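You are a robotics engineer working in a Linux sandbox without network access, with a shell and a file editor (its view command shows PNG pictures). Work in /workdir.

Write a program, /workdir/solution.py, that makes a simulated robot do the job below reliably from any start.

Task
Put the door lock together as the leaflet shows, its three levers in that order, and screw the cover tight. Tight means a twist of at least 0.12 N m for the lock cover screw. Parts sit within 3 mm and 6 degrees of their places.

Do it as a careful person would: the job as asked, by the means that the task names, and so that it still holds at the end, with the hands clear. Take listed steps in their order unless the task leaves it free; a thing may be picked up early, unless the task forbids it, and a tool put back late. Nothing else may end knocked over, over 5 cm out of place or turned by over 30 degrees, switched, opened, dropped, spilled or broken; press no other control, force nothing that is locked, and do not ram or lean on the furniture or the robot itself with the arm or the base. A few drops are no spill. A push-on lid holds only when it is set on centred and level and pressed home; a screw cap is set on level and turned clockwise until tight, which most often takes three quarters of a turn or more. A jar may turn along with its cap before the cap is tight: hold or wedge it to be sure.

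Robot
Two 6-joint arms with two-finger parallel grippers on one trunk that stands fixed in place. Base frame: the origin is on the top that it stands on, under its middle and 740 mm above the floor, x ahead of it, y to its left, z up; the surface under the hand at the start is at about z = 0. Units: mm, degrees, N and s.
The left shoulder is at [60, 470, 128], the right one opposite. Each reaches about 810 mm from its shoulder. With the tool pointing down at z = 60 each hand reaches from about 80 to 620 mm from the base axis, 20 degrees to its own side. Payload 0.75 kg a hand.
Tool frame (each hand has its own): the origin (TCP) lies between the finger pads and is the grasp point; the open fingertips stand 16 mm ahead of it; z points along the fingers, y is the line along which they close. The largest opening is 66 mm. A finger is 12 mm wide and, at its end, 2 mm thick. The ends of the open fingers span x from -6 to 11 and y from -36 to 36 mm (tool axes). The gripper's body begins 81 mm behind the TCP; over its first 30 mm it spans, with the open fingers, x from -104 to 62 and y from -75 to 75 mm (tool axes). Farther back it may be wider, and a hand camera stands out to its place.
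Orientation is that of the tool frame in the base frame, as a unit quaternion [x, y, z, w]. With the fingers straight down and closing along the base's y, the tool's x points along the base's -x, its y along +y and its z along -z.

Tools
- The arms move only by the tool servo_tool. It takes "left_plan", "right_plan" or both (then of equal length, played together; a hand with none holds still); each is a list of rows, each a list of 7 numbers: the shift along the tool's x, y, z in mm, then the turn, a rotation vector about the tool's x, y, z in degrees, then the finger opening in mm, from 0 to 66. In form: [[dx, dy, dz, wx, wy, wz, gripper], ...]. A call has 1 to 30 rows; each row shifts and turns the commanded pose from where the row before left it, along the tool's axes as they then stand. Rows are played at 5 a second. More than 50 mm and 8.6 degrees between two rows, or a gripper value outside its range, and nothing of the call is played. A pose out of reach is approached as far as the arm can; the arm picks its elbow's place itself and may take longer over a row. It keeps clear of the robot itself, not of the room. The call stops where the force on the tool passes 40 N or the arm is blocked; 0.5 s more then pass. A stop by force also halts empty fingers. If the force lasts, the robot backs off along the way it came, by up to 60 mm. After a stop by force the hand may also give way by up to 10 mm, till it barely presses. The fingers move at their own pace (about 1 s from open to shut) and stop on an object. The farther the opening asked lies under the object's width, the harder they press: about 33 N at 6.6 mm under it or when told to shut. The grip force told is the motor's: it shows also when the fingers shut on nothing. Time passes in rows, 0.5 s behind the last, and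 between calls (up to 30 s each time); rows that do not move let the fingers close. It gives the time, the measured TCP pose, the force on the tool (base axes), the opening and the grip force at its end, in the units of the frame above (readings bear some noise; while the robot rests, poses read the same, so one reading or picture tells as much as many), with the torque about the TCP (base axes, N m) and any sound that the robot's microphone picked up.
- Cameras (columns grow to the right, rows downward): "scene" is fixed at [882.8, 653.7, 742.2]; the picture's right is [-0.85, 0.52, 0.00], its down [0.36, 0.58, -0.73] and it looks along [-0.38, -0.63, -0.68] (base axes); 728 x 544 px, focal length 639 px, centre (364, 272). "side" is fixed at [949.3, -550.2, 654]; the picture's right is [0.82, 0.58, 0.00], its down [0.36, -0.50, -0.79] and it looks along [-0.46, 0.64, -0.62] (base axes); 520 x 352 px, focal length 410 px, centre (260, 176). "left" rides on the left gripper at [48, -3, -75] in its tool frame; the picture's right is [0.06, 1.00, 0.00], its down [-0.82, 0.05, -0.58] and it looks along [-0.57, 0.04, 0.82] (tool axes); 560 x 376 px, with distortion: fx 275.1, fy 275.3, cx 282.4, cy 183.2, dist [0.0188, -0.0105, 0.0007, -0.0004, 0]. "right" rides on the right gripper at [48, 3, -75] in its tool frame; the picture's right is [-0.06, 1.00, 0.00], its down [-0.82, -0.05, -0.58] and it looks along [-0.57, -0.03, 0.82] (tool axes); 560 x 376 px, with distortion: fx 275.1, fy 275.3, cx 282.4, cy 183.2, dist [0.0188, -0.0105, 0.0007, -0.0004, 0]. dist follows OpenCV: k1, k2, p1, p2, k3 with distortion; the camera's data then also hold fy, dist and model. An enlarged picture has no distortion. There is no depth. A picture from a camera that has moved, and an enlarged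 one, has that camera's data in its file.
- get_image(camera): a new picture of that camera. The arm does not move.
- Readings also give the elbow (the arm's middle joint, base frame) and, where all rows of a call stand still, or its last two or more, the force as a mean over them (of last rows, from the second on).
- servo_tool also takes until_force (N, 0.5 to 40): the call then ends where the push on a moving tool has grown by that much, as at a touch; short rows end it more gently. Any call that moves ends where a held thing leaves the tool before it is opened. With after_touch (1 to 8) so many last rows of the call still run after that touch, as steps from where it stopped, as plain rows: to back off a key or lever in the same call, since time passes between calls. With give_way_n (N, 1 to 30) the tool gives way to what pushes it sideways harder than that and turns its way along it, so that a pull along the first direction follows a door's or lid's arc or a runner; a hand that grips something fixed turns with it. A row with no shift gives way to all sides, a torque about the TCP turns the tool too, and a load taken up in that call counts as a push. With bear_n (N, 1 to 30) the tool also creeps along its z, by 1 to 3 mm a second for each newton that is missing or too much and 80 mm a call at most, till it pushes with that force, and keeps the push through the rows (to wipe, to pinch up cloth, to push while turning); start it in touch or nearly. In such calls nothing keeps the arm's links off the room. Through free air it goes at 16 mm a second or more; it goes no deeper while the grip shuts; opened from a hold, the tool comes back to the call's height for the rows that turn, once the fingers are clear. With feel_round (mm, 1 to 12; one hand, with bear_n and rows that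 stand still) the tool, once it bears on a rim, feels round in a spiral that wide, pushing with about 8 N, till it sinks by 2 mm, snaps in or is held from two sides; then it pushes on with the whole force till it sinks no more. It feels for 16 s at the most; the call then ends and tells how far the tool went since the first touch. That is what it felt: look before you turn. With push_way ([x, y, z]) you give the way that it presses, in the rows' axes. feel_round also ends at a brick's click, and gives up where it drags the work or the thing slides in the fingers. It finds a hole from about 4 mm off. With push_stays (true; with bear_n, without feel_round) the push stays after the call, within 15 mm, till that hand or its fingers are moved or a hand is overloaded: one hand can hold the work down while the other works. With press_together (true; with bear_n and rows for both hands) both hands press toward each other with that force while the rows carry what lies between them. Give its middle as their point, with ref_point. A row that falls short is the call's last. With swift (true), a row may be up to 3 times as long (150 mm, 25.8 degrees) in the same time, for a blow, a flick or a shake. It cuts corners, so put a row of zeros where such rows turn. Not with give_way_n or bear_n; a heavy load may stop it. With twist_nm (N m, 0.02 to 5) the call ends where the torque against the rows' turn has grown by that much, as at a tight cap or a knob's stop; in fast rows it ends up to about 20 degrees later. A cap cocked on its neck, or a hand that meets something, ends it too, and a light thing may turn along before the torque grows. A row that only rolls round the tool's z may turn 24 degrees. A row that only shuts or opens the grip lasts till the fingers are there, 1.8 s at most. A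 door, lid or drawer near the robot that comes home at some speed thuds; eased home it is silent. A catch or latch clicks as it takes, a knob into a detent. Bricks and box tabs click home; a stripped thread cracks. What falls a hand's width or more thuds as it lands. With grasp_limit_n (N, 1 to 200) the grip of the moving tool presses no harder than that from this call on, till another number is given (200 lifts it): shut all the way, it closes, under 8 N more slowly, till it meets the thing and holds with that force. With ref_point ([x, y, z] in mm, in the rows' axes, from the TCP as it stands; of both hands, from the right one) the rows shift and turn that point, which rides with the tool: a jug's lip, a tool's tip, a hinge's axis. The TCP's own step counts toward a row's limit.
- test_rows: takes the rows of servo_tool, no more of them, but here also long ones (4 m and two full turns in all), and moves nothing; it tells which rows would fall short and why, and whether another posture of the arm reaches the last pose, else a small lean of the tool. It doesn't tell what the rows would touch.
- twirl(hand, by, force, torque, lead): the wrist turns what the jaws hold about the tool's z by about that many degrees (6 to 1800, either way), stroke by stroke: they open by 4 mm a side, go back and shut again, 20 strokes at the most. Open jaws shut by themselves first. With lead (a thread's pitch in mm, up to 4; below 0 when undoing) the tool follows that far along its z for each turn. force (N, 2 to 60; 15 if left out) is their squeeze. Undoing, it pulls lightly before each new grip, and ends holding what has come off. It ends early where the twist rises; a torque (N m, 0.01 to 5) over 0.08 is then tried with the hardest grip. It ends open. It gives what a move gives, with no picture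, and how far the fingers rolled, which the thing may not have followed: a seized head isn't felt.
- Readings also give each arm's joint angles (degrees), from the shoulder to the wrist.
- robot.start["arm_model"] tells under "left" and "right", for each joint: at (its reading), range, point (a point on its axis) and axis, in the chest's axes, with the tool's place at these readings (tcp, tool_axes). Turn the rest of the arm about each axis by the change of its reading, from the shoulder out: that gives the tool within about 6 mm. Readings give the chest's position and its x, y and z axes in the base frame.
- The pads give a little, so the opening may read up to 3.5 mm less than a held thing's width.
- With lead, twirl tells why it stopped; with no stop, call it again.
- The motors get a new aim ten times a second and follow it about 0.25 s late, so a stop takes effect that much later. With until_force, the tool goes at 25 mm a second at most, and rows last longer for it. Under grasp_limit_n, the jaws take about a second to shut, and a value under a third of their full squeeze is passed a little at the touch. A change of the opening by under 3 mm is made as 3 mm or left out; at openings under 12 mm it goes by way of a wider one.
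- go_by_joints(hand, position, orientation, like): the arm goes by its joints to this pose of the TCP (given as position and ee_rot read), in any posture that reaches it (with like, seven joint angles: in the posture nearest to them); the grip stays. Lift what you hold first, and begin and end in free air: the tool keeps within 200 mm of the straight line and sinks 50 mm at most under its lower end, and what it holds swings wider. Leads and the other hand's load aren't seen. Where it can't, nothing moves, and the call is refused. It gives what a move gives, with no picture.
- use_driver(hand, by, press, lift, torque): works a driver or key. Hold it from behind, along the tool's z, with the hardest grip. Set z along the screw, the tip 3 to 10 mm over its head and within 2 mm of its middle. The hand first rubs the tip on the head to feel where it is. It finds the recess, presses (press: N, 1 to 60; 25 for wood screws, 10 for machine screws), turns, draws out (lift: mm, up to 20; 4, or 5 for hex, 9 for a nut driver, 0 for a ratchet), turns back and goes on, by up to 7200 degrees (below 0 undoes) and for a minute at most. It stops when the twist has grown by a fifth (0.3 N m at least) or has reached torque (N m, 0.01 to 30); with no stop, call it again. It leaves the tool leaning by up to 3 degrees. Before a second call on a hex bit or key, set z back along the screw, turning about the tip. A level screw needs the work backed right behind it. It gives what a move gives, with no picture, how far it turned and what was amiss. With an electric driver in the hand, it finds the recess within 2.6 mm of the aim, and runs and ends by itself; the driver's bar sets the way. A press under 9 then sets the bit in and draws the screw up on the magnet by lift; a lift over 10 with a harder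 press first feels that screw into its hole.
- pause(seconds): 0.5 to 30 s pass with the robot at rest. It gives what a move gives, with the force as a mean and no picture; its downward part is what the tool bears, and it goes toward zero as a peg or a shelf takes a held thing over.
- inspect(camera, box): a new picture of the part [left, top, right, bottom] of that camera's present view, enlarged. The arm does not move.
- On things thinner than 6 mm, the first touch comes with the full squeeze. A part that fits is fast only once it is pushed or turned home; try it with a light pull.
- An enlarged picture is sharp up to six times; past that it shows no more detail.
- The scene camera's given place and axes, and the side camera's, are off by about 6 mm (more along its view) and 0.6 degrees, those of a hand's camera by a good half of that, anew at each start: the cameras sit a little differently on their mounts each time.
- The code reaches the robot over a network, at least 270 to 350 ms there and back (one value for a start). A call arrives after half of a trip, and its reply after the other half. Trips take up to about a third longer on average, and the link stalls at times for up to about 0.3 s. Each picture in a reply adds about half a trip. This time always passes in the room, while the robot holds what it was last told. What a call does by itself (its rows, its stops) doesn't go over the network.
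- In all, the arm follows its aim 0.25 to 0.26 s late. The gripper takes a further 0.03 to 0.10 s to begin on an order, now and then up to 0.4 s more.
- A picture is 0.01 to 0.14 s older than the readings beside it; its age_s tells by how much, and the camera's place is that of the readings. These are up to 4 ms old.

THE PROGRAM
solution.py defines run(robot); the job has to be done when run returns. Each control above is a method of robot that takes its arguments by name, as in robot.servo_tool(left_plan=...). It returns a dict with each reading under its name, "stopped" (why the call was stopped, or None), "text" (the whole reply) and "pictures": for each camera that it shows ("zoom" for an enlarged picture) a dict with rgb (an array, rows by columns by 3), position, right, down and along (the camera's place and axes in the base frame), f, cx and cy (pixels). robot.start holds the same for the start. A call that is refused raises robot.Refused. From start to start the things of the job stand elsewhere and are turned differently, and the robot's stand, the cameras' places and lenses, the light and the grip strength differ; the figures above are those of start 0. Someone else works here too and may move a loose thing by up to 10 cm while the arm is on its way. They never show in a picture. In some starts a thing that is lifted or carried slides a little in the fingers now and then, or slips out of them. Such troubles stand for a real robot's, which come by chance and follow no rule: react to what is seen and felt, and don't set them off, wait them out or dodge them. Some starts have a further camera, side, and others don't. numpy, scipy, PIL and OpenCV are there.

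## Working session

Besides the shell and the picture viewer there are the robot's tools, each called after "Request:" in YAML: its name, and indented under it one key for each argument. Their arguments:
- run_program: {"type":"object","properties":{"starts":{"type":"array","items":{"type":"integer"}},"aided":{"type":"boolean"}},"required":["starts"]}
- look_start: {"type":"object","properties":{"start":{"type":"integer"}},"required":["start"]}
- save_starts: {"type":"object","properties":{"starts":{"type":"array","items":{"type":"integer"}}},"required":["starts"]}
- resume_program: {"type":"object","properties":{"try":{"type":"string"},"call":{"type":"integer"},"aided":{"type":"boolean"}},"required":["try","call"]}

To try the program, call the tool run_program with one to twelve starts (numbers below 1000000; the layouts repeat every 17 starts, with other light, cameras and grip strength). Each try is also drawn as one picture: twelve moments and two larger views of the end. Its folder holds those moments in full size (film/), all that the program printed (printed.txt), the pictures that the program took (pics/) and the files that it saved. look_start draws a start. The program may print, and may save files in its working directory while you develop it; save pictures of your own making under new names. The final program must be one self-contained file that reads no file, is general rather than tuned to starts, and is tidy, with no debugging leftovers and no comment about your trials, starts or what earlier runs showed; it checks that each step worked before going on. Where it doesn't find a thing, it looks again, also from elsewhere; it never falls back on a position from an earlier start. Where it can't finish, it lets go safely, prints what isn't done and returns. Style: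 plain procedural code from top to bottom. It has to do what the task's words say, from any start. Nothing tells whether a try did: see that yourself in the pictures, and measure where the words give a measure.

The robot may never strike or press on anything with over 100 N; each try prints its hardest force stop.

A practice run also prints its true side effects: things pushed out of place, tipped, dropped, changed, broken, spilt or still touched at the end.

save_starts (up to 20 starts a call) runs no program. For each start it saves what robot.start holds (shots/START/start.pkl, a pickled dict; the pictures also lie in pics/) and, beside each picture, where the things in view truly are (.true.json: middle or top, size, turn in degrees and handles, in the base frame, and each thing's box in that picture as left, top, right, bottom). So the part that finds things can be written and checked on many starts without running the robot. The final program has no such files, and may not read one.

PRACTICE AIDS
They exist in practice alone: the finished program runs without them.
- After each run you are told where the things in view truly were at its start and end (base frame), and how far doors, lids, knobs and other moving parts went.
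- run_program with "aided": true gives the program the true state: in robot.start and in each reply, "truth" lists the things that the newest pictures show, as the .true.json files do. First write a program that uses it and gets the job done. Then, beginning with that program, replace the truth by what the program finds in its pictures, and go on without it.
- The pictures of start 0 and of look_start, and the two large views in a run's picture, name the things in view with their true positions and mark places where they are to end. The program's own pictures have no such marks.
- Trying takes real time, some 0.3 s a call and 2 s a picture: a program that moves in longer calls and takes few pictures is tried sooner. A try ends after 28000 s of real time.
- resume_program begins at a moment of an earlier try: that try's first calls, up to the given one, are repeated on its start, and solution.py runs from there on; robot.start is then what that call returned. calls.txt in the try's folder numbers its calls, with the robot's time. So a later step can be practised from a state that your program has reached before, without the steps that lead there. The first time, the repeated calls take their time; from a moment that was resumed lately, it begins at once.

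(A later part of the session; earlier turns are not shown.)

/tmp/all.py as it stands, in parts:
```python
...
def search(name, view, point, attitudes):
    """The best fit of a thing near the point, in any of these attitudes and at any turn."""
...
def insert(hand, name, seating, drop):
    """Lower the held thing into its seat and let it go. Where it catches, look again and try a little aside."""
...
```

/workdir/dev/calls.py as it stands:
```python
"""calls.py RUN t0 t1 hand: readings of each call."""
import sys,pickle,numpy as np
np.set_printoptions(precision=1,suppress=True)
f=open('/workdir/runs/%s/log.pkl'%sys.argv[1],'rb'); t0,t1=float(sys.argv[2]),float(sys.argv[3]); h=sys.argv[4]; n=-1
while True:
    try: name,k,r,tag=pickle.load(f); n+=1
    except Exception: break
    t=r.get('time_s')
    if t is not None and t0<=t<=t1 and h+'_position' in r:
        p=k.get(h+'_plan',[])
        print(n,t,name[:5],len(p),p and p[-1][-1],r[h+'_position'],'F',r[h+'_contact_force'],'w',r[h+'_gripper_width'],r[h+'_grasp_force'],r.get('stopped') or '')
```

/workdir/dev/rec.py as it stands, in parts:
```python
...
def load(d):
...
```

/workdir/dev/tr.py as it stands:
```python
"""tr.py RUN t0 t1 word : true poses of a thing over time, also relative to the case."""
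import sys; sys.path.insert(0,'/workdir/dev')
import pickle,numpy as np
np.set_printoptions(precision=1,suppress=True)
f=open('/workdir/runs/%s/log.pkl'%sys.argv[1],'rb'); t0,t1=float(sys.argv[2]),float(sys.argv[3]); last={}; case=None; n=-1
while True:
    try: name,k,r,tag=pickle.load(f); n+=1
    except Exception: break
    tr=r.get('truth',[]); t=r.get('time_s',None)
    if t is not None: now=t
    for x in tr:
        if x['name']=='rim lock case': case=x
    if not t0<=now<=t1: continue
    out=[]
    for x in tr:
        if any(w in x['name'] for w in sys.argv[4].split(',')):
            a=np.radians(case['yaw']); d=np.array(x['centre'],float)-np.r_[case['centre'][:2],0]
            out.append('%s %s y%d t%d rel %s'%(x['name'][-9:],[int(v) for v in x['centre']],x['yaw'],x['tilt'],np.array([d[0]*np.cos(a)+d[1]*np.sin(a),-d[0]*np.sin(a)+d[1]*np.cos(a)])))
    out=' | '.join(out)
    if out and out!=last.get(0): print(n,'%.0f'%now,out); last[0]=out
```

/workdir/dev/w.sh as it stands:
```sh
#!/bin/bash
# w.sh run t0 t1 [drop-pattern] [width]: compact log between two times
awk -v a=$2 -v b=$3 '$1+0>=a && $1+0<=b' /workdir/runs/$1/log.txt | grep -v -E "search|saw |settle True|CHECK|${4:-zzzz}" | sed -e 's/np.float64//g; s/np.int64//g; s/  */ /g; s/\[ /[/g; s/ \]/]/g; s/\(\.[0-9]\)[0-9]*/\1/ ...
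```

View /workdir/m1.png

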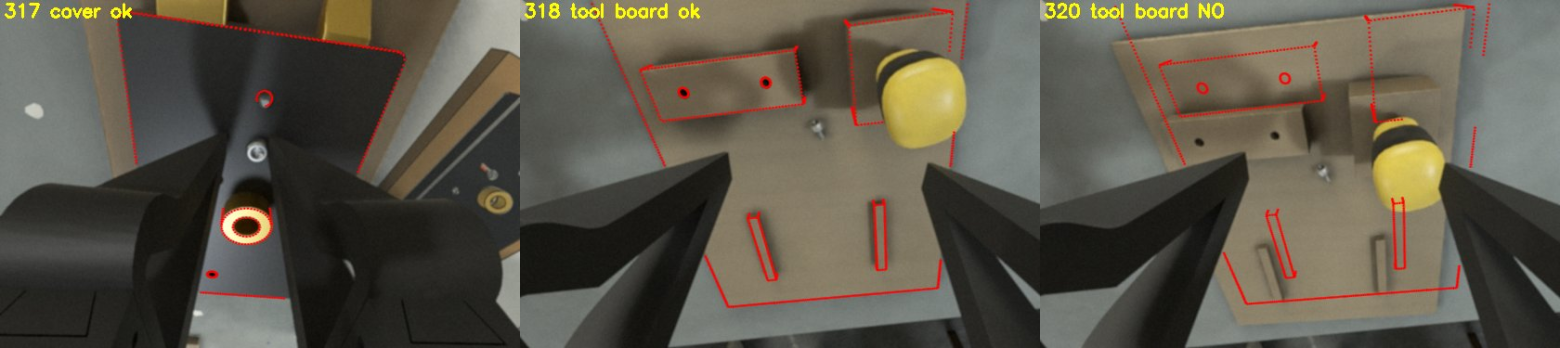

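```bash
cd /workdir && dev/w.sh 029_start10 360 700 "#.*True|!! (play|send|settle|fit_|bring_in)" 150 | head -90
```

```text
360 sink follower [0.3 0.6 0.3 -0 0 0.1] F [-1.8 -0.9 1.4] ('TRUE', [0.1, 0.9, 0.4], 'tilt', 1)
361 sink follower [0.3 0.3 -0.4 -0.1 0 0.1] F [1.5 3.9 -1.3] ('TRUE', [0.1, -0.1, 0.4], 'tilt', 0)
362 sink follower [0.4 0.3 -0.4 -0 -0 -0] F [3.7 3.5 -0.2] ('TRUE', [0.1, 0.9, 0.4], 'tilt', 0)
363 sink follower [0.2 0.5 -0.3 0 -0. -0] F [2.8 4.1 -0.9] ('TRUE', [0.1, 0.9, 0.4], 'tilt', 0)
363 at seat follower [0 0.5 -0.1 0 0.1 0.1] ('TRUE', [0.1, 0.9, 0.4], 'tilt', 0)
371 REVIEW follower True [0.2 0.3 0.3 0 0.2 0.4]
371 ==== 3 fitting the spring real 575
378 best_grip right spring 1.5 w 9.8 25 lean 20 [-0.3 0.9 -0.]
390 grasp right [390.1 -157.3 13.8] F [1.7 1. 0.6] M [-0 -0 -0] w 8.7 33.4 None
392 seat_plan spring cost 0.7 drop 4.5 lean 20
400 at seat spring [0.5 2 30.5 0.4 0.5 0.2] ('TRUE', [0.1, 1.6, 32.1], 'tilt', 1)
403 at seat spring [0.4 -0.2 16.4 -0 -0.2 0.2] ('TRUE', [1.1, -0.4, 18.1], 'tilt', 2)
408 sink spring [-0.5 -0.2 9.7 -0 -0 0] F [3.6 7.8 -0.7] ('TRUE', [0.1, -0.4, 11.1], 'tilt', 2)
409 sink spring [0.1 0.9 8.3 0.4 -0.2 -0.1] F [-1. 0.5 5.7] ('TRUE', [0.1, 0.6, 10.1], 'tilt', 1)
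411 sink spring [0.4 1.3 8.4 0.5 -0.3 0] F [-4.4 -4.8 1.6] ('TRUE', [1.1, 0.6, 10.1], 'tilt', 1)
412 sink spring [0.6 1.1 7.5 0.5 -0.4 0] F [3.2 5.1 8.7] ('TRUE', [1.1, 0.6, 9.1], 'tilt', 2)
413 sink spring [0.5 0.8 7.5 0.4 -0.4 0.1] F [-1.7 -3.3 2.] ('TRUE', [1.1, 0.6, 10.1], 'tilt', 2)
414 sink spring [0.7 0.6 6.9 0.4 -0.5 0.2] F [3.3 5.5 8.4] ('TRUE', [1.1, 0.6, 9.1], 'tilt', 4)
414 at seat spring [0.9 0.6 7.1 -0.3 2.5 0.2] ('TRUE', [1.1, 0.6, 9.1], 'tilt', 4)
426 REVIEW spring False [1.9 -0.9 4.4 0.2 0.5 2.2]
434 best_grip right spring 4.3 w 9.8 15 lean 22 [-0.3 0.9 -0.]
447 grasp right [432 -4.5 37.] F [-4.2 -5.7 0.1] M [0 -0 -0] w 8.7 33.2 None
449 seat_plan spring cost 0.9 drop 4.5 lean 20
451 at seat spring [0.2 -0.2 27.7 -0.4 0.5 0.1] ('TRUE', [0.1, -0.4, 29.1], 'tilt', 26)
454 at seat spring [1.6 -0.5 16.2 -0.1 0.1 -0.6] ('TRUE', [1, -1.4, 18.1], 'tilt', 26)
459 sink spring [-2.5 0.6 6 -0.1 -0.2 0.3] F [-1.6 -2.2 0.5] ('TRUE', [-2.9, -0.3, 7.1], 'tilt', 25)
460 sink spring [-1.6 1.4 4.8 -0.2 -0.2 0.1] F [-4.1 -6.7 -0.2] ('TRUE', [-1.9, 0.7, 6.1], 'tilt', 25)
462 sink spring [-0.4 1.7 3.7 0.1 -0.3 0.1] F [1.9 5.8 6.7] ('TRUE', [-0.9, 0.7, 5.1], 'tilt', 25)
463 sink spring [-0.4 1.7 3.7 0.2 -0.4 0.3] F [3.3 5. 6.] ('TRUE', [-0.9, 0.7, 5.1], 'tilt', 25)
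464 sink spring [-0.5 1.5 3.7 0.3 -0.5 0.5] F [3.5 7.2 5.4] ('TRUE', [-0.9, 0.7, 5.1], 'tilt', 25)
464 at seat spring [6.3 1.4 2.1 0.2 0.8 1] ('TRUE', [-0.9, 0.7, 5.1], 'tilt', 25)
473 settle False calls 6 [-1.1 0.2 -2.3 -0 0.3 -0]
480 REVIEW spring False [-4.8 0.3 4.7 -0.5 3.1 -0.6]
486 best_grip right spring inf
486 best_grip right spring inf
486 best_grip right spring inf
486 best_grip right spring inf
486 best_grip right spring ROUGH inf
486 LOCATE spring [427.8 -2.7 34.8]
496 #122 spring right False share 0.4 len 2199
518 ENTER #123 spring scene [447.1 9.1 51. -127.6 40.5]
538 #125 spring right False share 0.3 len 1111
538 LOCATE spring [447.1 9.1 51.]
550 #127 spring left False share 0.4 len 1660
569 ENTER #128 spring scene [447.1 9.2 50.9 -127. 40.3]
589 #130 spring right False share 0.3 len 1437
589 LOCATE spring [447.1 9.2 50.9]
601 #132 spring left False share 0.5 len 1073
619 ENTER #133 spring side [436.1 -10.9 45.8 -13.8 175.3]
650 best_grip right spring 2.7 w 9.8 19 lean 16 [0.3 0. 0.9]
664 !! grasp the fingers did not get hold of the spring
674 best_grip right spring inf
674 best_grip right spring inf
674 best_grip right spring inf
674 best_grip right spring inf
674 best_grip right spring ROUGH inf
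674 LOCATE spring [433.6 -2.5 32.3]
684 #141 spring right False share 0.5 len 1573
684 ENTER #142 spring right [432.2 -4.3 40.3 0.8 155.7]
```

```bash
cd /workdir && dev/w.sh 029_start10 400 760 "sink|!! |best_grip|settle" 100 | grep -E "#.*spring|REVIEW|====" | tr '\n' ';' | cut -c1-1800; python dev/tr.py 029_start10 400 760 "spring,latch bolt" | cut -c1-200 | awk 'NR%2==1' | head -24
```

```text
400 #90 spring right True ;403 #92 spring right True ;414 #94 spring right True ;426 #97 spring right True ;426 #99 spring scene True ;426 #101 spring side True ;426 REVIEW spring False [1.9 -0.9 4.4 0.2 0.5 2.2];434 #103 spring right True ;439 #104 spring right True ;442 #105 spring right True ;449 #106 spring right True ;451 #107 spring right True ;454 #109 spring right True ;464 #111 spring right True ;480 #114 spring right True ;480 #116 spring scene True ;480 #118 spring side True ;480 REVIEW spring False [-4.8 0.3 4.7 -0.5 3.1 -0.6];486 #120 spring right True ;496 #122 spring right False share 0.4 len 2199;518 ENTER #123 spring scene [447.1 9.1 51. -127.6 40.5];538 #125 spring right False share 0.3 len 1111;550 #127 spring left False share 0.4 len 1660;569 ENTER #128 spring scene [447.1 9.2 50.9 -127. 40.3];589 #130 spring right False share 0.3 len 1437;601 #132 spring left False share 0.5 len 1073;619 ENTER #133 spring side [436.1 -10.9 45.8 -13.8 175.3];650 #135 spring right True ;656 #136 spring right True ;659 #137 spring right True ;674 #139 spring right True ;684 #141 spring right False share 0.5 len 1573;684 ENTER #142 spring right [432.2 -4.3 40.3 0.8 155.7];700 #144 spring right True ;707 #145 spring right True ;709 #146 spring right True ;724 #147 spring right True ;726 #148 spring right True ;729 #150 spring right True ;743 #152 spring right True ;755 #155 spring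 right True ;755 REVIEW spring True [0.1 0.2 0.7 0 1.1 0.8];755 ==== 4 fitting the dead bolt real 1031;
257 400 atch bolt [370, -11, 35] y2 t0 rel [-29.2  22. ] | ch spring [436, -2, 65] y-178 t1 rel [37.  28.7]
261 403 atch bolt [370, -11, 35] y2 t0 rel [-29.2  22. ] | ch spring [436, -4, 51] y-178 t2 rel [37.  26.7]
264 407 atch bolt [370, -11, 35] y2 t0 rel [-29.2  22. ] | ch spring [436, -3, 50] y-178 t2 rel [37.  27.7]
266 410 atch bolt [370, -11, 35] y2 t0 rel [-29.2  22. ] | ch spring [436, -3, 43] y-178 t1 rel [37.  27.7]
268 412 atch bolt [370, -11, 35] y2 t0 rel [-29.2  22. ] | ch spring [437, -3, 42] y-178 t2 rel [38.  27.7]
270 415 atch bolt [370, -11, 35] y2 t0 rel [-29.2  22. ] | ch spring [437, -3, 42] y-178 t4 rel [38.  27.7]
274 419 atch bolt [370, -11, 35] y2 t0 rel [-29.2  22. ] | ch spring [436, -4, 43] y-178 t1 rel [37.  26.7]
277 423 atch bolt [370, -11, 35] y2 t0 rel [-29.2  22. ] | ch spring [435, -4, 38] y-178 t25 rel [36.  26.8]
294 449 atch bolt [370, -11, 35] y2 t0 rel [-29.2  22. ] | ch spring [434, -4, 73] y180 t24 rel [35.  26.8]
298 451 atch bolt [370, -11, 35] y2 t0 rel [-29.2  22. ] | ch spring [436, -4, 63] y178 t26 rel [37.  26.7]
301 454 atch bolt [370, -11, 35] y2 t0 rel [-29.2  22. ] | ch spring [437, -4, 51] y178 t26 rel [38.  26.7]
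303 458 atch bolt [370, -11, 35] y2 t0 rel [-29.2  22. ] | ch spring [436, -4, 48] y179 t25 rel [37.  26.7]
305 461 atch bolt [368, -11, 35] y2 t0 rel [-31.2  22.1] | ch spring [434, -3, 39] y179 t25 rel [35.  27.8]
311 467 atch bolt [367, -11, 35] y2 t0 rel [-32.2  22.1] | ch spring [431, -4, 39] y178 t23 rel [32.  26.9]
313 470 atch bolt [366, -11, 35] y2 t0 rel [-33.2  22.2] | ch spring [430, -4, 41] y178 t23 rel [31.  26.9]
315 472 atch bolt [366, -11, 35] y2 t0 rel [-33.2  22.2] | ch spring [430, -4, 40] y178 t23 rel [31.  26.9]
318 476 atch bolt [366, -11, 35] y1 t0 rel [-33.2  22.2] | ch spring [430, -4, 39] y-179 t26 rel [31.  26.9]
428 663 atch bolt [366, -11, 35] y1 t0 rel [-33.2  22.2] | ch spring [431, -4, 39] y-179 t25 rel [32.  26.9]
430 666 atch bolt [366, -11, 35] y2 t0 rel [-33.2  22.2] | ch spring [432, -4, 38] y179 t24 rel [33.  26.9]
463 722 atch bolt [366, -11, 35] y1 t0 rel [-33.2  22.2] | ch spring [435, -2, 40] y178 t26 rel [36.  28.8]
466 726 atch bolt [366, -11, 35] y1 t0 rel [-33.2  22.2] | ch spring [436, -3, 64] y-178 t30 rel [37.  27.7]
469 730 atch bolt [366, -11, 35] y1 t0 rel [-33.2  22.2] | ch spring [434, -3, 51] y-178 t31 rel [35.  27.8]
473 734 atch bolt [366, -11, 35] y1 t0 rel [-33.2  22.2] | ch spring [436, -4, 48] y-179 t30 rel [37.  26.7]
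475 736 atch bolt [366, -11, 35] y1 t0 rel [-33.2  22.2] | ch spring [436, -4, 49] y-179 t30 rel [37.  26.7]
```

```bash
cd /workdir && dev/w.sh 029_start10 225 335 "#.*True|!! (play|send|settle|fit_|bring_in)" 130 | head -40; python dev/tr.py 029_start10 240 345 "latch bolt" | cut -c1-120 | tail -8; for s in 4 5 7 8 9 11 12 13 14 15 16; do grep -h "REVIEW latch" runs/029_start$s/log.txt | cut -c1-90; done
```

```text
233 REVIEW latch False [2.9 0.7 -0.1 0.3 -0 -0]
240 best_grip right latch 1.3 w 8.1 17 lean 1 [-12. 0. 5.1]
257 grasp right [356.2 -8 34.2] F [0.8 1.7 -0.4] M [0 0 -0] w 7.2 33.3 None
263 LOCATE latch [369.3 -7.4 44.2]
285 ENTER #67 latch scene [381.6 9 45.4 4 2.7]
300 #69 latch right False share 0.3 len 1509
300 LOCATE latch [381.6 9 45.4]
312 ==== 2 fitting the follower real 500
322 best_grip right follower 0 w 16.1 31 lean 10 [-0.6 -0.3 8]
334 grasp right [407.9 -232.8 16.9] F [1.5 1.4 4.6] M [-0 -0 -0] w 14.4 33.2 None
165 240 atch bolt [369, -11, 35] y2 t0 rel [-30.2  22.1]
177 258 atch bolt [370, -11, 35] y2 t0 rel [-29.2  22. ]
 237.1 REVIEW latch True [ 0.68  0.33  0.46  0.53  0.66 -0.46]
 286.1 REVIEW latch True [ 0.09  0.32  0.57 -0.    0.1  -0.16]
 249.7 REVIEW latch True [0.2  0.38 0.17 0.56 0.56 0.02]
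 331.4 REVIEW latch True [-0.07 -0.46 -0.14 -0.41 -0.15  0.09]
 238.2 REVIEW latch True [-0.62 -0.12  0.93  0.67  0.91 -0.21]
 250.0 REVIEW latch True [0.19 0.55 0.34 0.85 0.46 0.23]
 235.2 REVIEW latch True [-1.02 -0.16  1.32  0.63  1.    0.17]
 211.2 REVIEW latch True [-0.5   0.67  0.52  0.69  0.6  -0.21]
 369.5 REVIEW latch True [-0.39 -0.07 -0.17  0.98  0.26  0.18]
 332.0 REVIEW latch True [ 0.   -0.22 -0.25 -0.12 -0.05 -0.09]
 231.3 REVIEW latch True [ 0.71  0.07  1.07  0.37 -0.18  0.48]
```

```bash
cd /workdir && dev/w.sh 029_start10 195 315 "zzzz" 150 | head -48; python dev/tr.py 029_start10 205 240 "latch bolt" | cut -c1-120 | tail -12; python dev/calls.py 029_start10 255 266 right | cut -c1-230
```

```text
197 grasp right [255.3 -311.2 4.4] F [0.7 1. 5.5] M [-0.1 -0 -0] w 7.2 33.2 None
199 #48 latch right True 
199 seat_plan latch cost 0 drop 0 lean 1
203 #49 latch right True 
203 #50 case right True 
203 at seat latch [-2.9 2.6 36.4 0.6 -1.2 -0.2] ('TRUE', [-2.8, 2.2, 36.2], 'tilt', 1)
206 #51 latch right True 
206 #52 case right True 
206 at seat latch [0.4 0.5 20 0.4 -0.8 0.4] ('TRUE', [0.2, 0.1, 19.2], 'tilt', 0)
210 sink latch [1.6 0.5 14.7 0.3 -0.2 0.1] F [0.5 2.9 0.9] ('TRUE', [2.2, 0.1, 14.2], 'tilt', 0)
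211 sink latch [1.1 -0 12.1 -0 -0 -0.1] F [0. 1. 0.7] ('TRUE', [1.1, -0.9, 11.2], 'tilt', 1)
212 sink latch [1.5 0.3 7.4 0.1 -0.1 0.1] F [0.9 0.9 0.9] ('TRUE', [2.2, 0.1, 7.2], 'tilt', 1)
213 sink latch [1.5 -0 3 -0 -0.1 0.1] F [0.3 -0.2 0.9] ('TRUE', [2.2, 0.1, 2.2], 'tilt', 1)
215 sink latch [2.1 0.7 0.2 0.2 -0.2 0] F [0.9 2. 4.9] ('TRUE', [2.2, 0.1, 0.2], 'tilt', 0)
216 sink latch [2 0.7 0.2 0.3 -0.2 0] F [1.9 3.5 8.3] ('TRUE', [2.2, 0.1, 0.2], 'tilt', 0)
217 sink latch [1.1 0.1 -0.1 0.5 -0.1 -0.1] F [3.6 5.6 -1.4] ('TRUE', [1.2, 0.1, 0.2], 'tilt', 0)
217 #53 latch right True 
217 #54 case right True 
217 at seat latch [1.3 0.3 0.7 0.6 -3 -0] ('TRUE', [1.2, 0.1, 0.2], 'tilt', 0)
233 #55 case right True 
233 #56 latch right True 
233 #57 case scene True 
233 #58 latch scene True 
233 #59 case side True 
233 #60 latch side True 
233 REVIEW latch False [2.9 0.7 -0.1 0.3 -0 -0]
240 #61 case right True 
240 #62 latch right True 
240 best_grip right latch 1.3 w 8.1 17 lean 1 [-12. 0. 5.1]
247 #63 latch right True 
249 #64 latch right True 
257 grasp right [356.2 -8 34.2] F [0.8 1.7 -0.4] M [0 0 -0] w 7.2 33.3 None
258 !! send the right arm was stopped: stopped in row 3 (right hand): the held thing left the tool; the commanded pose is now the measured one
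258 !! send the right arm was stopped: stopped in row 3 (right hand): the held thing left the tool; the commanded pose is now the measured one
258 !! play the right arm was stopped: stopped in row 3 (right hand): the held thing left the tool; the commanded pose is now the measured one
258 !! bring_in the right arm was stopped: stopped in row 3 (right hand): the held thing left the tool; the commanded pose is now the measured one
258 !! fit_part the right arm was stopped: stopped in row 3 (right hand): the held thing left the tool; the commanded pose is now the measured one
263 LOCATE latch [369.3 -7.4 44.2]
267 #65 case right True 
267 #66 latch right True 
285 ENTER #67 latch scene [381.6 9 45.4 4 2.7]
300 #68 case right True 
300 #69 latch right False share 0.3 len 1509
300 !! bring_in the latch is not where it was
300 !! fit_part the latch is not where it was
300 LOCATE latch [381.6 9 45.4]
312 #70 case left True 
312 #71 latch left True 
141 209 atch bolt [368, -12, 53] y2 t1 rel [-31.3  21.1]
142 210 atch bolt [369, -11, 49] y2 t0 rel [-30.2  22.1]
143 211 atch bolt [368, -12, 46] y2 t1 rel [-31.3  21.1]
144 213 atch bolt [369, -11, 42] y3 t1 rel [-30.2  22.1]
145 214 atch bolt [369, -11, 37] y2 t1 rel [-30.2  22.1]
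146 215 atch bolt [369, -11, 35] y2 t0 rel [-30.2  22.1]
148 218 atch bolt [368, -11, 35] y2 t0 rel [-31.2  22.1]
151 220 atch bolt [368, -11, 37] y3 t2 rel [-31.2  22.1]
152 222 atch bolt [368, -11, 37] y2 t2 rel [-31.2  22.1]
154 224 atch bolt [368, -11, 35] y2 t0 rel [-31.2  22.1]
156 227 atch bolt [368, -12, 35] y2 t0 rel [-31.3  21.1]
157 228 atch bolt [369, -11, 35] y2 t0 rel [-30.2  22.1]
175 256.0 servo 2 17.0 [354.8, -7.3, 53.1] F [3.3, 4.7, -0.5] w 16.7 0.0 
176 257.2 servo 1 0.0 [354.8, -7.7, 53.2] F [0.8, 1.7, -0.4] w 7.2 33.3 
177 258.5 servo 6 0.0 [355.1, -7.8, 68.7] F [0.1, -0.4, -2.3] w 0.0 25.7 stopped in row 3 (right hand): the held thing left the tool; the commanded pose is now the measured one
178 259.8 servo 2 0.0 [354.8, -8.2, 68.8] F [-1.4, -2.4, -0.1] w 0.0 25.7 
179 261.0 servo 1 6.0 [355.4, -7.1, 68.5] F [-0.1, -0.4, -0.2] w 6.1 0.0 
180 263.3 servo 7 6.0 [354.6, -8.7, 107.3] F [0.2, 0.2, -1.9] w 6.1 0.1 
```

```bash
cd /workdir && for s in 5 9 10 12 14 16 11 13; do echo "== $s"; grep -E "!! (bring_in|run_down|tighten|drag_case|stow|recover|check_inside|survey|withdraw|CRASH)|REVIEW.*False|PUT DOWN|LOCATE|END|ROUGH +[0-9]" runs/029_start$s/log.txt | awk '$1+0<(("'$s'"==11||"'$s'"==13)?1060:9999) && !("'$s'"==10 && $1+0<760)' | sed -e 's/  */ /g; s/\(\.[0-9]\)[0-9]*/\1/g; s/the commanded.*//; s/the right arm was stopped: stopped in//; s/the left arm was stopped: stopped in//' | cut -c1-100; done
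```

```text
== 5
 670.0 !! bring_in  row 6 (left hand): the held thing left the tool; 
 670.0 LOCATE cover [604.2 434.1 47.1]
1008.4 PUT DOWN second screw [336.6 234.1 3.9 150. 76. ]
1019.0 LOCATE second screw [335.1 234.0 4.6]
1353.0 ==== END None real 2544 cpu 160
== 9
 469.2 REVIEW brass lever False [-0.9 -0.6 7.4 -3.3 7.0 -0.6]
 490.4 !! bring_in the brass lever lies otherwise than it seemed
 781.0 PUT DOWN first screw [ 423.4 494.1 2.4 -147.5 76. ]
 794.6 LOCATE first screw [424.2 492.9 3.3]
1023.0 !! bring_in the second screw is not where it was
1028.1 LOCATE second screw [445.8 240.9 10.8]
1035.8 best_grip left second screw ROUGH 4.0 w 11.9 27 lean 15 [-0.3 -0.1 9.4]
1080.7 PUT DOWN second screw [416.6 494.1 2.4 150. 76. ]
1094.8 LOCATE second screw [415.5 493.4 3.3]
1459.3 ==== END None real 2854 cpu 190
== 10
1529.4 !! run_down  row 15 (left hand): the held thing left the tool; 
1672.8 ==== END None real 3067 cpu 239
== 12
 257.9 PUT DOWN follower [ 410. -390. 0.5 90. 0. ]
 268.7 LOCATE follower [ 405.2 -389.8 0.7]
 718.5 !! bring_in  row 11 (left hand): the held thing left the tool; 
 718.5 LOCATE cover [368.4 69.1 92.4]
 834.9 PUT DOWN first screw [415.2 495.2 4.4 135. 76. ]
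 849.7 LOCATE first screw [414.2 496.0 5.0]
1407.5 ==== END None real 2668 cpu 146
== 14
 449.9 PUT DOWN spring [ 400. -350. 5.4 -75. 10. ]
 462.9 LOCATE spring [ 399.6 -350.6 4.9]
 545.6 PUT DOWN dead bolt [ 410. -390. 0.5 -90. 0. ]
 557.7 LOCATE dead bolt [ 405.3 -392.3 0.5]
 975.2 !! run_down the first screw is not where it was
 975.2 LOCATE first screw [322.4 -2.5 41.3 ]
1037.7 PUT DOWN first screw [313.4 208.2 2.4 105. 76. ]
1051.2 LOCATE first screw [312.5 209.9 3.3 ]
1314.4 !! run_down  row 15 (left hand): the held thing left the tool; 
1329.5 !! bring_in  row 14 (left hand): the force on the tool passed its limit at 45 N (the readings
1333.7 !! bring_in the second screw is not where it was
1333.7 LOCATE second screw [445.9 386.3 11.8]
1554.9 !! tighten_screws the driver is not where it was
1554.9 LOCATE tool board [476.8 371.9 -0.3]
1729.2 ==== END None real 3298 cpu 205
== 16
 170.8 !! bring_in the latch is not where it was
 170.8 LOCATE latch [ 335.1 -243.3 8.6]
 427.1 !! bring_in  row 6 (right hand): the held thing left the tool; 
 427.1 LOCATE brass lever [ 554.5 -267.0 53.6]
 785.2 PUT DOWN first screw [415.2 495.2 2.7 135. 76. ]
 798.8 LOCATE first screw [416.0 495.4 2.6]
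1033.0 best_grip left second screw ROUGH 6.7 w 14.6 24 lean 0 [ 3.8 -0.6 8.7]
1084.4 PUT DOWN second screw [418.2 506.5 2.4 12.5 76. ]
1096.9 LOCATE second screw [415.2 507.2 2.6]
1286.7 !! run_down  row 14 (left hand): the held thing left the tool; 
1420.0 ==== END None real 2607 cpu 173
== 11
 331.8 PUT DOWN spring [ 410. -380. 5.5 -120. 180. ]
 344.5 LOCATE spring [ 410.8 -381.2 4.7]
 384.9 !! bring_in  row 22 (right hand): the arm was blocked; 
 386.2 PUT DOWN spring [ 410. -380. 5.5 -30. 90. ]
 403.0 LOCATE spring [ 410.3 -381.8 6.0]
 832.0 LOCATE first screw None
== 13
 233.0 PUT DOWN follower [ 416.3 -393.6 12.2 -120. 105. ]
 250.0 LOCATE follower [ 416.7 -393.6 13.6 ]
 284.8 !! bring_in the follower cannot be seated as it lies in the fingers
 287.6 PUT DOWN follower [ 406.2 -396.5 8.5 -30. 90. ]
 299.1 LOCATE follower [ 408.8 -396.8 8.8]
 336.6 !! bring_in the follower cannot be seated as it lies in the fingers
 339.3 PUT DOWN follower [ 404.6 -384.6 8.5 45. 90. ]
 356.8 LOCATE follower [ 404.6 -384.4 9.3]
 393.5 !! bring_in the follower cannot be seated as it lies in the fingers
 396.1 PUT DOWN follower [ 404.6 -384.6 8.5 45. 90. ]
 405.4 LOCATE follower [ 404.6 -385.8 8.2]
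 446.4 PUT DOWN follower [ 412.2 -391.3 2.9 60. 20. ]
 460.6 LOCATE follower [ 412.7 -391.3 3.4]
```

```bash
cd /workdir && for s in 14 16; do python dev/tr.py 029_start$s 1280 2000 "cover screw" | cut -c1-150 | tail -3; grep -h DRIVE runs/029_start$s/log.txt | sed 's/\[(.*)\]//' | cut -c1-150; done; dev/w.sh 029_start14 900 1040 "#.*True|!! (play|send|settle|fit_|bring_in)" 130 | head -40; python dev/tr.py 029_start14 925 1000 "cover screw" | cut -c1-70 | tail -12
```

```text
1090 1687 ver screw [310, 15, 51] y-153 t9 rel [-34.9   2.2] | ver screw [321, 101, 65] y-21 t9 rel [ 50.6 -11.8]
1091 1694 ver screw [310, 23, 43] y-153 t0 rel [-31.9   2.1] | ver screw [321, 109, 43] y-21 t0 rel [ 53.6 -11.9]
1092 1694 ver screw [321, 109, 43] y-21 t0 rel [ 53.6 -11.9]
1623.2 DRIVE first screw twist 0.33  ([313.0, 12.0, 43.0], -152.0, 0) ([313.0, 44.0, 25.0], 93.0, 0)
1685.6 DRIVE second screw twist 0.32  ([321.0, 100.0, 58.0], -20.0, 6) ([312.0, 48.0, 34.0], 93.0, 6)
949 1373 ver screw [363, 52, 43] y66 t0 rel [-32.7   1.9] | ver screw [390, 135, 44] y-62 t0 rel [ 53.5 -11.8]
950 1374 ver screw [363, 52, 43] y66 t0 rel [-32.7   1.9] | ver screw [390, 135, 44] y-70 t0 rel [ 53.5 -11.8]
951 1375 ver screw [363, 52, 43] y66 t0 rel [-32.7   1.9] | ver screw [390, 135, 43] y-78 t0 rel [ 53.5 -11.8]
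1340.1 DRIVE first screw twist 0.33  ([363.0, 52.0, 43.0], 66.0, 0) ([370.0, 84.0, 25.0], 81.0, 0)
1378.6 DRIVE second screw twist 0.23  ([390.0, 135.0, 43.0], -78.0, 0) ([370.0, 84.0, 25.0], 81.0, 0)
902 #213 cover side False share 0.4 len 876
902 #214 first screw side False share 0 len 0
902 #218 cover left False share 0.4 len 757
902 at seat first screw [-3.4 -0.2 23.8 -2.6 0.9 -1] ('TRUE', [-3, -0.2, 24], 'tilt', 7)
908 #223 cover side False share 0.3 len 552
908 #224 first screw side False share 0 len 0
908 #228 cover left False share 0 len 0
908 at seat first screw [1.8 3.9 8.4 0.4 -0.3 -0.2] ('TRUE', [0.3, 3.7, 9], 'tilt', 4)
915 sink first screw [0.1 1.5 4.7 0.1 0.1 -0] F [0.2 -0.7 4.1] ('TRUE', [-1.9, 0.8, 6], 'tilt', 4)
916 sink first screw [-1.6 0.2 4.4 -0 0.3 -0] F [-2.5 3. 3.3] ('TRUE', [-4, -0.1, 6], 'tilt', 1)
917 sink first screw [-2.1 -0.9 4.1 -0 0.8 0.2] F [2. -1.2 7.5] ('TRUE', [-4, -1.1, 6], 'tilt', 0)
919 sink first screw [2.9 1.5 1.9 0.2 0.1 0.2] F [5. -6.2 -1.3] ('TRUE', [0.1, 1.7, 3], 'tilt', 1)
920 sink first screw [2.1 0 -0.8 -0.4 0.1 0] F [-3.9 5.3 1.5] ('TRUE', [0, -0.3, 0], 'tilt', 0)
920 #233 cover side False share 0.3 len 464
920 #234 first screw side False share 0 len 0
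920 #238 cover left False share 0 len 0
920 at seat first screw [-0.4 -0.7 0 -0.2 1.1 0.6] ('TRUE', [0, -0.3, 0], 'tilt', 0)
931 REVIEW first screw True [-1.2 0.2 0.4 2.1 4.4 0.1]
957 stroke 200 w 8 z 53.4 [([322, 0, 51], -105, 1)] ([323, 31, 25], 93, 0)
975 #251 first screw left False share 0.1 len 718
975 !! review the first screw is not where it was
975 !! run_down the first screw is not where it was
975 LOCATE first screw [322.4 -2.5 41.3]
988 #253 first screw right False share 0.1 len 694
988 #254 first screw right False share 0.2 len 572
988 #255 first screw right False share 0.2 len 559
988 ENTER #256 first screw right [323 -14.3 48.4 40.6 75.3]
1004 best_grip left first screw inf
1004 best_grip left first screw 7 w 15 30 lean 1 [-0.2 -2.3 6.4]
1035 grasp left [327.9 -20 48.1] F [3.1 -7.5 -0.3] M [0 0 -0] w 13.3 27.9 None
1037 seat_plan first screw cost inf drop 0 lean 78
1037 put_plan first screw cost 5.4 [313.4 208.2 2.4 105. 76.]
1037 PUT DOWN first screw [313.4 208.2 2.4 105. 76.]
632 926 ver screw [323, -1, 48] y95 t0 rel [-32.    1.7] | ver screw [
651 953 ver screw [323, -2, 49] y95 t0 rel [-33.    1.7] | ver screw [
652 957 ver screw [322, 0, 51] y-105 t1 rel [-30.9   2.6] | ver screw 
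653 958 ver screw [323, -10, 50] y-143 t75 rel [-40.9   2.1] | ver scr
654 962 ver screw [327, -12, 50] y-121 t76 rel [-43.2  -1.7] | ver scr
659 968 ver screw [328, -17, 50] y-124 t76 rel [-48.2  -2.5] | ver scr
660 970 ver screw [327, -18, 50] y-126 t76 rel [-49.1  -1.4] | ver scr
```

```bash
cd /workdir && for s in 5 9 10 12 14 16; do grep -h DRIVE runs/029_start$s/log.txt | python3 -c "
import sys,re
for l in sys.stdin:
    t=eval(re.search(r'\[\(.*\)\] \(',l).group(0)[:-2]); print('$s',l[:40].strip(),[a[0] for a in t],'F',[a[1] for a in t][-4:],t[-1][2:])
"; done; python dev/calls.py 029_start14 1676 1700 left | cut -c1-130; python dev/tr.py 029_start16 1345 1380 "cover screw" | cut -c66-150 | tail -9
```

```text
5 1278.2 DRIVE first screw twist 0.27 [(-1 [-1, 5, -1, 5, 2, 3, 3, 7, 3, 2, 2, 0, 10, 16, 20, 24, 27, 38, 1] F [2, 3, 4, -4] (-0.5, 0.9, -2.2)
5 1310.8 DRIVE second screw twist 0.33 [(6 [6, 2, 2, -1, 0, -2, 2, 12, 12, 15, 22, 30, 33, 37, 9] F [7, 10, 9, -6] (0.7, -0.3, -1.5)
9 1375.6 DRIVE first screw twist 0.32 [(-8 [-8, 3, 5, 4, 4, 6, 4, 5, 5, 8, 6, 0, 11, 9, 17, 23, 28, 32, 40, 6] F [7, 7, 7, -4] (0.5, 1.2, -1.9)
9 1420.0 DRIVE second screw twist 0.30 [(- [-3, -1, -6, -1, -2, 6, 7, 5, 3, 10, 10, 19, 25, 30, 37, 6] F [3, 3, 5, -2] (0.2, 0.9, -3.5)
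10 1599.6 DRIVE first screw twist 0.33 [(4, [4, 7, 5, 0, -5, 6, 2, -5, -3, 10, 21, 28, 33, 39, 3] F [6, 8, 8, -6] (0.4, -0.2, -2.8)
10 1628.8 DRIVE second screw twist 0.26 [(7 [7, -4, -3, 4, 3, 17, 21, 27, 26, 40, -6] F [7, 6, 5, -3] (0.9, 0.0, -2.2)
12 1329.9 DRIVE first screw twist 0.34 [(-3 [-3, 5, 6, 2, 5, 5, 4, 6, 0, 2, 11, 15, 29, 34, 40, -6] F [-7, -5, -4, -2] (-0.5, 1.6, -2.2)
12 1368.2 DRIVE second screw twist 0.36 [(3 [3, 5, 2, 1, 6, 6, 4, 3, 3, 8, 9, 14, 26, 32, 36, 44, 5] F [10, 7, 10, -5] (0.3, 0.2, -1.5)
14 1623.2 DRIVE first screw twist 0.33 [(-7 [-7, 6, 4, 2, 3, 3, 5, 6, 2, 6, 12, 21, 23, 33, 37, 6] F [7, 6, 8, -2] (0.1, -0.1, -2.7)
14 1685.6 DRIVE second screw twist 0.32 [(7 [7, 4, 3, -1, -2, -6, 5, 6, 12, 7, 5, 9, 8, 8, 10, 5, 5, 8, 5, 9, 9, 10, 5, 8, 6, 9, 2, 7, 8, 18, 22, 32, 37, 10] F [2, 0, 1, -4] (-0.4, 0.1, -1.6)
16 1340.1 DRIVE first screw twist 0.33 [(1, [1, 0, -1, 2, 12, 17, 23, 33, 39, 5] F [6, 8, 10, -4] (0.7, -0.3, -2.5)
16 1378.6 DRIVE second screw twist 0.23 [(- [-2, -2, -4, -7, -9, 5, 8, 2, 7, 4, 4, 3, 9, 6, 14, 23, 23, 38, -3] F [10, 10, 10, -2] (-0.1, 0.6, -2.3)
1083 1676.8 servo 2 0.0 [322.6, 98.8, 124.5] F [3.4, -4.8, 4.1] w 30.0 28.0 
1084 1678.1 servo 2 0.0 [322.5, 98.9, 124.5] F [2.9, -5.3, 1.6] w 30.0 27.9 
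1085 1679.5 servo 2 0.0 [322.4, 99.1, 124.5] F [2.2, -5.1, 1.5] w 30.0 27.9 
1086 1680.8 servo 2 0.0 [322.2, 99.3, 124.5] F [2.6, -3.4, 0.2] w 30.0 28.4 
1087 1682.2 servo 2 0.0 [322.4, 99.3, 124.4] F [1.0, -2.9, 1.2] w 30.0 28.1 
1088 1683.4 servo 2 0.0 [322.4, 99.3, 124.5] F [-0.9, -0.5, -4.3] w 30.0 28.0 
1089 1685.6 servo 6 0.0 [321.4, 99.2, 139.1] F [-0.1, -2.5, -12.5] w 30.0 27.5 
1090 1687.1 servo 3 0.0 [320.9, 99.4, 146.0] F [-1.3, -0.2, -12.8] w 30.0 28.3 
1091 1693.7 servo 28 0.0 [437.1, 424.4, 139.5] F [3.5, -1.5, -1.8] w 30.0 28.6 
1094 1696.8 servo 4 0.0 [439.8, 423.3, 123.0] F [1.3, -0.5, 1.4] w 30.0 27.6 
1097 1699.4 servo 2 0.0 [439.1, 422.4, 122.5] F [4.4, -1.2, -0.8] w 30.0 28.3 
crew [390, 135, 44] y-48 t0 rel [ 53.5 -11.8]
crew [390, 135, 44] y-47 t0 rel [ 53.5 -11.8]
crew [390, 135, 44] y-48 t0 rel [ 53.5 -11.8]
crew [390, 135, 44] y-54 t0 rel [ 53.5 -11.8]
crew [390, 135, 44] y-62 t0 rel [ 53.5 -11.8]
crew [390, 135, 44] y-70 t0 rel [ 53.5 -11.8]
crew [390, 135, 43] y-78 t0 rel [ 53.5 -11.8]
```

```bash
cd /workdir && grep -l -i "crack" runs/029_start*/log.txt; python - <<'E'
import pickle,glob,collections
for s in (5,9,10,12,14,16):
    f=open('/workdir/runs/029_start%d/log.pkl'%s,'rb'); out=[]; last=None; sounds=collections.Counter()
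    while True:
        try: n,k,r,_=pickle.load(f)
        except Exception: break
        for key in r:
            if 'sound' in key and r[key]: sounds[str(r[key])[:40]]+=1
        t=[x for x in r.get('truth',[]) if 'driver' in x['name']]
        if t:
            c=(tuple(int(v) for v in t[0]['centre']),int(t[0]['yaw']),t[0]['tilt'])
            if c!=last: out.append((int(r.get('time_s',0)),c))
            last=c
    print(s,out[:3],'...',out[-4:],dict(sounds))
E
cat runs/029_start9/printed.txt | tail -5; ls runs/029_start9/ | grep -v jpg
```

```text
5 [(0, ((427, 429, 57), -94, 83)), (1230, ((427, 430, 57), -94, 83)), (1232, ((425, 430, 114), -93, 83))] ... [(1335, ((426, 429, 57), -110, 83)), (1338, ((426, 429, 57), -111, 83)), (1340, ((425, 429, 57), -112, 83)), (1341, ((424, 429, 57), -95, 83))] {}
9 [(0, ((430, 335, 57), -101, 83)), (694, ((430, 335, 57), -102, 83)), (781, ((430, 336, 57), -102, 83))] ... [(1439, ((429, 336, 57), -122, 83)), (1441, ((429, 336, 57), -125, 83)), (1445, ((429, 336, 57), -126, 83)), (1446, ((429, 336, 57), -131, 83))] {}
10 [(0, ((389, 356, 57), -76, 83)), (1120, ((388, 356, 57), -76, 83)), (1343, ((388, 355, 57), -65, 85))] ... [(1654, ((388, 359, 57), -96, 83)), (1655, ((388, 359, 57), -97, 83)), (0, ((388, 359, 57), -98, 83)), (1660, ((389, 359, 57), -105, 83))] {}
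12 [(0, ((391, 325, 57), -82, 83)), (1285, ((391, 326, 57), -80, 82)), (1287, ((390, 326, 112), -80, 82))] ... [(1391, ((390, 325, 57), -100, 83)), (0, ((390, 325, 57), -101, 83)), (1394, ((390, 326, 57), -101, 83)), (1396, ((391, 326, 57), -112, 83))] {}
14 [(0, ((403, 433, 57), -87, 83)), (890, ((407, 432, 57), -96, 83)), (1329, ((438, 417, 57), -97, 84))] ... [(1708, ((437, 418, 57), -92, 83)), (1710, ((437, 418, 57), -93, 83)), (1712, ((437, 418, 57), -92, 83)), (1717, ((437, 419, 57), -92, 82))] {}
16 [(0, ((421, 347, 57), -78, 83)), (1082, ((421, 348, 57), -78, 83)), (1306, ((419, 348, 113), -79, 83))] ... [(1401, ((419, 348, 58), -97, 83)), (1402, ((420, 348, 57), -103, 83)), (1404, ((420, 348, 57), -104, 83)), (1407, ((420, 348, 57), -108, 83))] {}
calls.txt
cp_0.pkl
cp_1.pkl
cp_10.pkl
cp_11.pkl
cp_12.pkl
cp_2.pkl
cp_3.pkl
cp_4.pkl
cp_5.pkl
cp_6.pkl
cp_7.pkl
cp_8.pkl
cp_9.pkl
film
film.png
log.pkl
log.txt
pics
printed.txt
solution.py
```

```bash
cd /workdir && dev/w.sh 029_start11 344 420 "#.*True|!! (play|fit_|bring_in)" 330 | head -14; python dev/calls.py 029_start11 376 390 right | cut -c1-130; python - <<'E'
import sys; sys.path.insert(0,'/workdir/dev')
import rec,numpy as np
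for n,k,r,_ in rec.load('/workdir/runs/029_start11'):
    if 376<r.get('time_s',0)<387 and n=='servo_tool': print(r['time_s'],r['right_joint angles'],r['right_elbow'],[ (t['centre'],t['yaw']) for t in r.get('truth',[]) if 'leaf' in t['name']]); 
    if 384<r.get('time_s',0)<385 and n=='servo_tool': print(r['text'][:600]); print(np.array(k['right_plan']).round(1))
E
```

```text
344 LOCATE spring [410.8 -381.2 4.7]
349 ENTER #70 spring right [409 -383.9 5.4 62.1 89.9]
364 best_grip right spring 2.3 w 9.8 25 lean 20 [-0.3 -0.9 0.]
376 grasp right [410.1 -382.6 4.1] F [0.7 1.2 4.4] M [0. 0 0] w 9 23.6 None
378 seat_plan spring cost 1.5 drop 4.5 lean 20
384 !! send the right arm was stopped: stopped in row 22 (right hand): the arm was blocked; the commanded pose is now the measured one
384 !! send the right arm was stopped: stopped in row 22 (right hand): the arm was blocked; the commanded pose is now the measured one
386 put_plan spring cost 3.1 [410. -380. 5.5 -30. 90.]
386 PUT DOWN spring [410. -380. 5.5 -30. 90.]
403 LOCATE spring [410.3 -381.8 6]
405 ENTER #75 spring right [411 -384.1 5.3 149.8 178.1]
415 best_grip right spring 2.1 w 9.8 25 lean 18 [-0.3 0. 0.9]
264 376.5 servo 1 0.0 [405.6, -372.2, 16.7] F [0.7, 1.2, 4.4] w 9.0 23.6 
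265 378.6 servo 6 0.0 [405.6, -371.8, 52.5] F [-0.1, 0.7, -2.9] w 9.0 23.9 
267 384.9 servo 22 0.0 [443.0, -0.6, 93.2] F [1.6, 3.2, -1.7] w 9.0 23.9 stopped in row 22 (right hand): the arm was blocked; the 
268 386.2 servo 2 0.0 [443.5, -0.9, 94.2] F [2.5, 3.9, -0.7] w 9.0 24.3 
376.5 [18.7, 22.7, 0.0, 102.8, -5.6, 71.0, -32.0] [222.0, -415.0, 382.0] [([196.0, -62.0, 133.0], 92.0)]
378.6 [18.6, 18.9, 0.0, 100.9, -5.2, 76.4, -33.2] [206.1, -421.0, 393.0] [([196.0, -62.0, 133.0], 92.0)]
384.9 [53.5, 48.7, 0.0, 40.3, -8.3, 79.3, -127.0] [218.0, -257.0, 281.2] [([174.0, -62.0, 133.0], 91.0)]
time_s: 384.9
left_position: [332.3, 565.7, 216.1]
left_ee_rot: [-0.018, 1.0, 0.017, -0.002]
left_contact_force: [-0.1, 0.5, -1.4]
left_wrist_torque: [-0.01, -0.03, 0.02]
left_gripper_width: 66.1
left_grasp_force: 0.1
left_joint angles: [-18.0, -13.5, 0.0, 106.9, -2.0, 86.3, -15.8]
left_elbow: [48.1, 466.1, 434.0]
right_position: [443.0, -0.6, 93.2]
right_ee_rot: [0.992, 0.01, 0.119, -0.039]
right_contact_force: [1.6, 3.2, -1.7]
right_wrist_torque: [0.01, -0.03, -0.02]
right_gripper_width: 9.0
right_grasp_force: 23.9
right_joint angles: [53.5, 48.7, 0.0, 40.3, -8.3, 79.3, -127.0]
right_elbow: 
[[ 19.2  11.2 -16.4  -0.3   0.6   0.5   0. ]
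 [-25.2  -2.   -4.    1.6  -0.4  -7.4   0. ]
 [-20.   -1.   -7.6   1.6  -0.9  -7.    0. ]
 [-20.1  -2.3  -7.2   1.7  -0.8  -7.    0. ]
 [-20.2  -3.6  -6.8   1.7  -0.7  -7.    0. ]
 [-20.1  -5.   -6.4   1.7  -0.6  -7.    0. ]
 [-19.9  -6.3  -6.    1.8  -0.5  -7.    0. ]
 [-19.7  -7.7  -5.6   1.8  -0.4  -7.    0. ]
 [-19.3  -9.   -5.3   1.8  -0.3  -7.    0. ]
 [-18.8 -10.3  -4.9   1.8  -0.1  -7.    0. ]
 [-18.3 -11.6  -4.6   1.8  -0.   -7.    0. ]
 [-17.6 -12.8  -4.3   1.8   0.1  -7.    0. ]
 [-16.8 -14.   -4.    1.8   0.2  -7.    0. ]
 [-16.  -15.2  -3.8   1.8   0.3  -7.    0. ]
 [-15.  -16.2  -3.5   1.8   0.4  -7.    0. ]
 [-14.  -17.3  -3.3   1.7   0.5  -6.9   0. ]
 [-12.9 -18.2  -3.1   1.7   0.6  -6.9   0. ]
 [-11.8 -19.1  -2.9   1.7   0.7  -6.9   0. ]
 [-10.6 -19.9  -2.8   1.6   0.9  -6.9   0. ]
 [  0.2  -4.6  17.8   0.4   0.3  -0.2   0. ]
 [ -1.2  -2.9  18.    0.1  -0.   -0.2   0. ]
 [  0.   -0.   -0.   -0.    0.   -0.    0. ]]
386.2 [53.4, 48.6, 0.0, 40.3, -8.3, 79.3, -127.0] [217.9, -258.0, 282.0] [([174.0, -62.0, 133.0], 91.0)]
```

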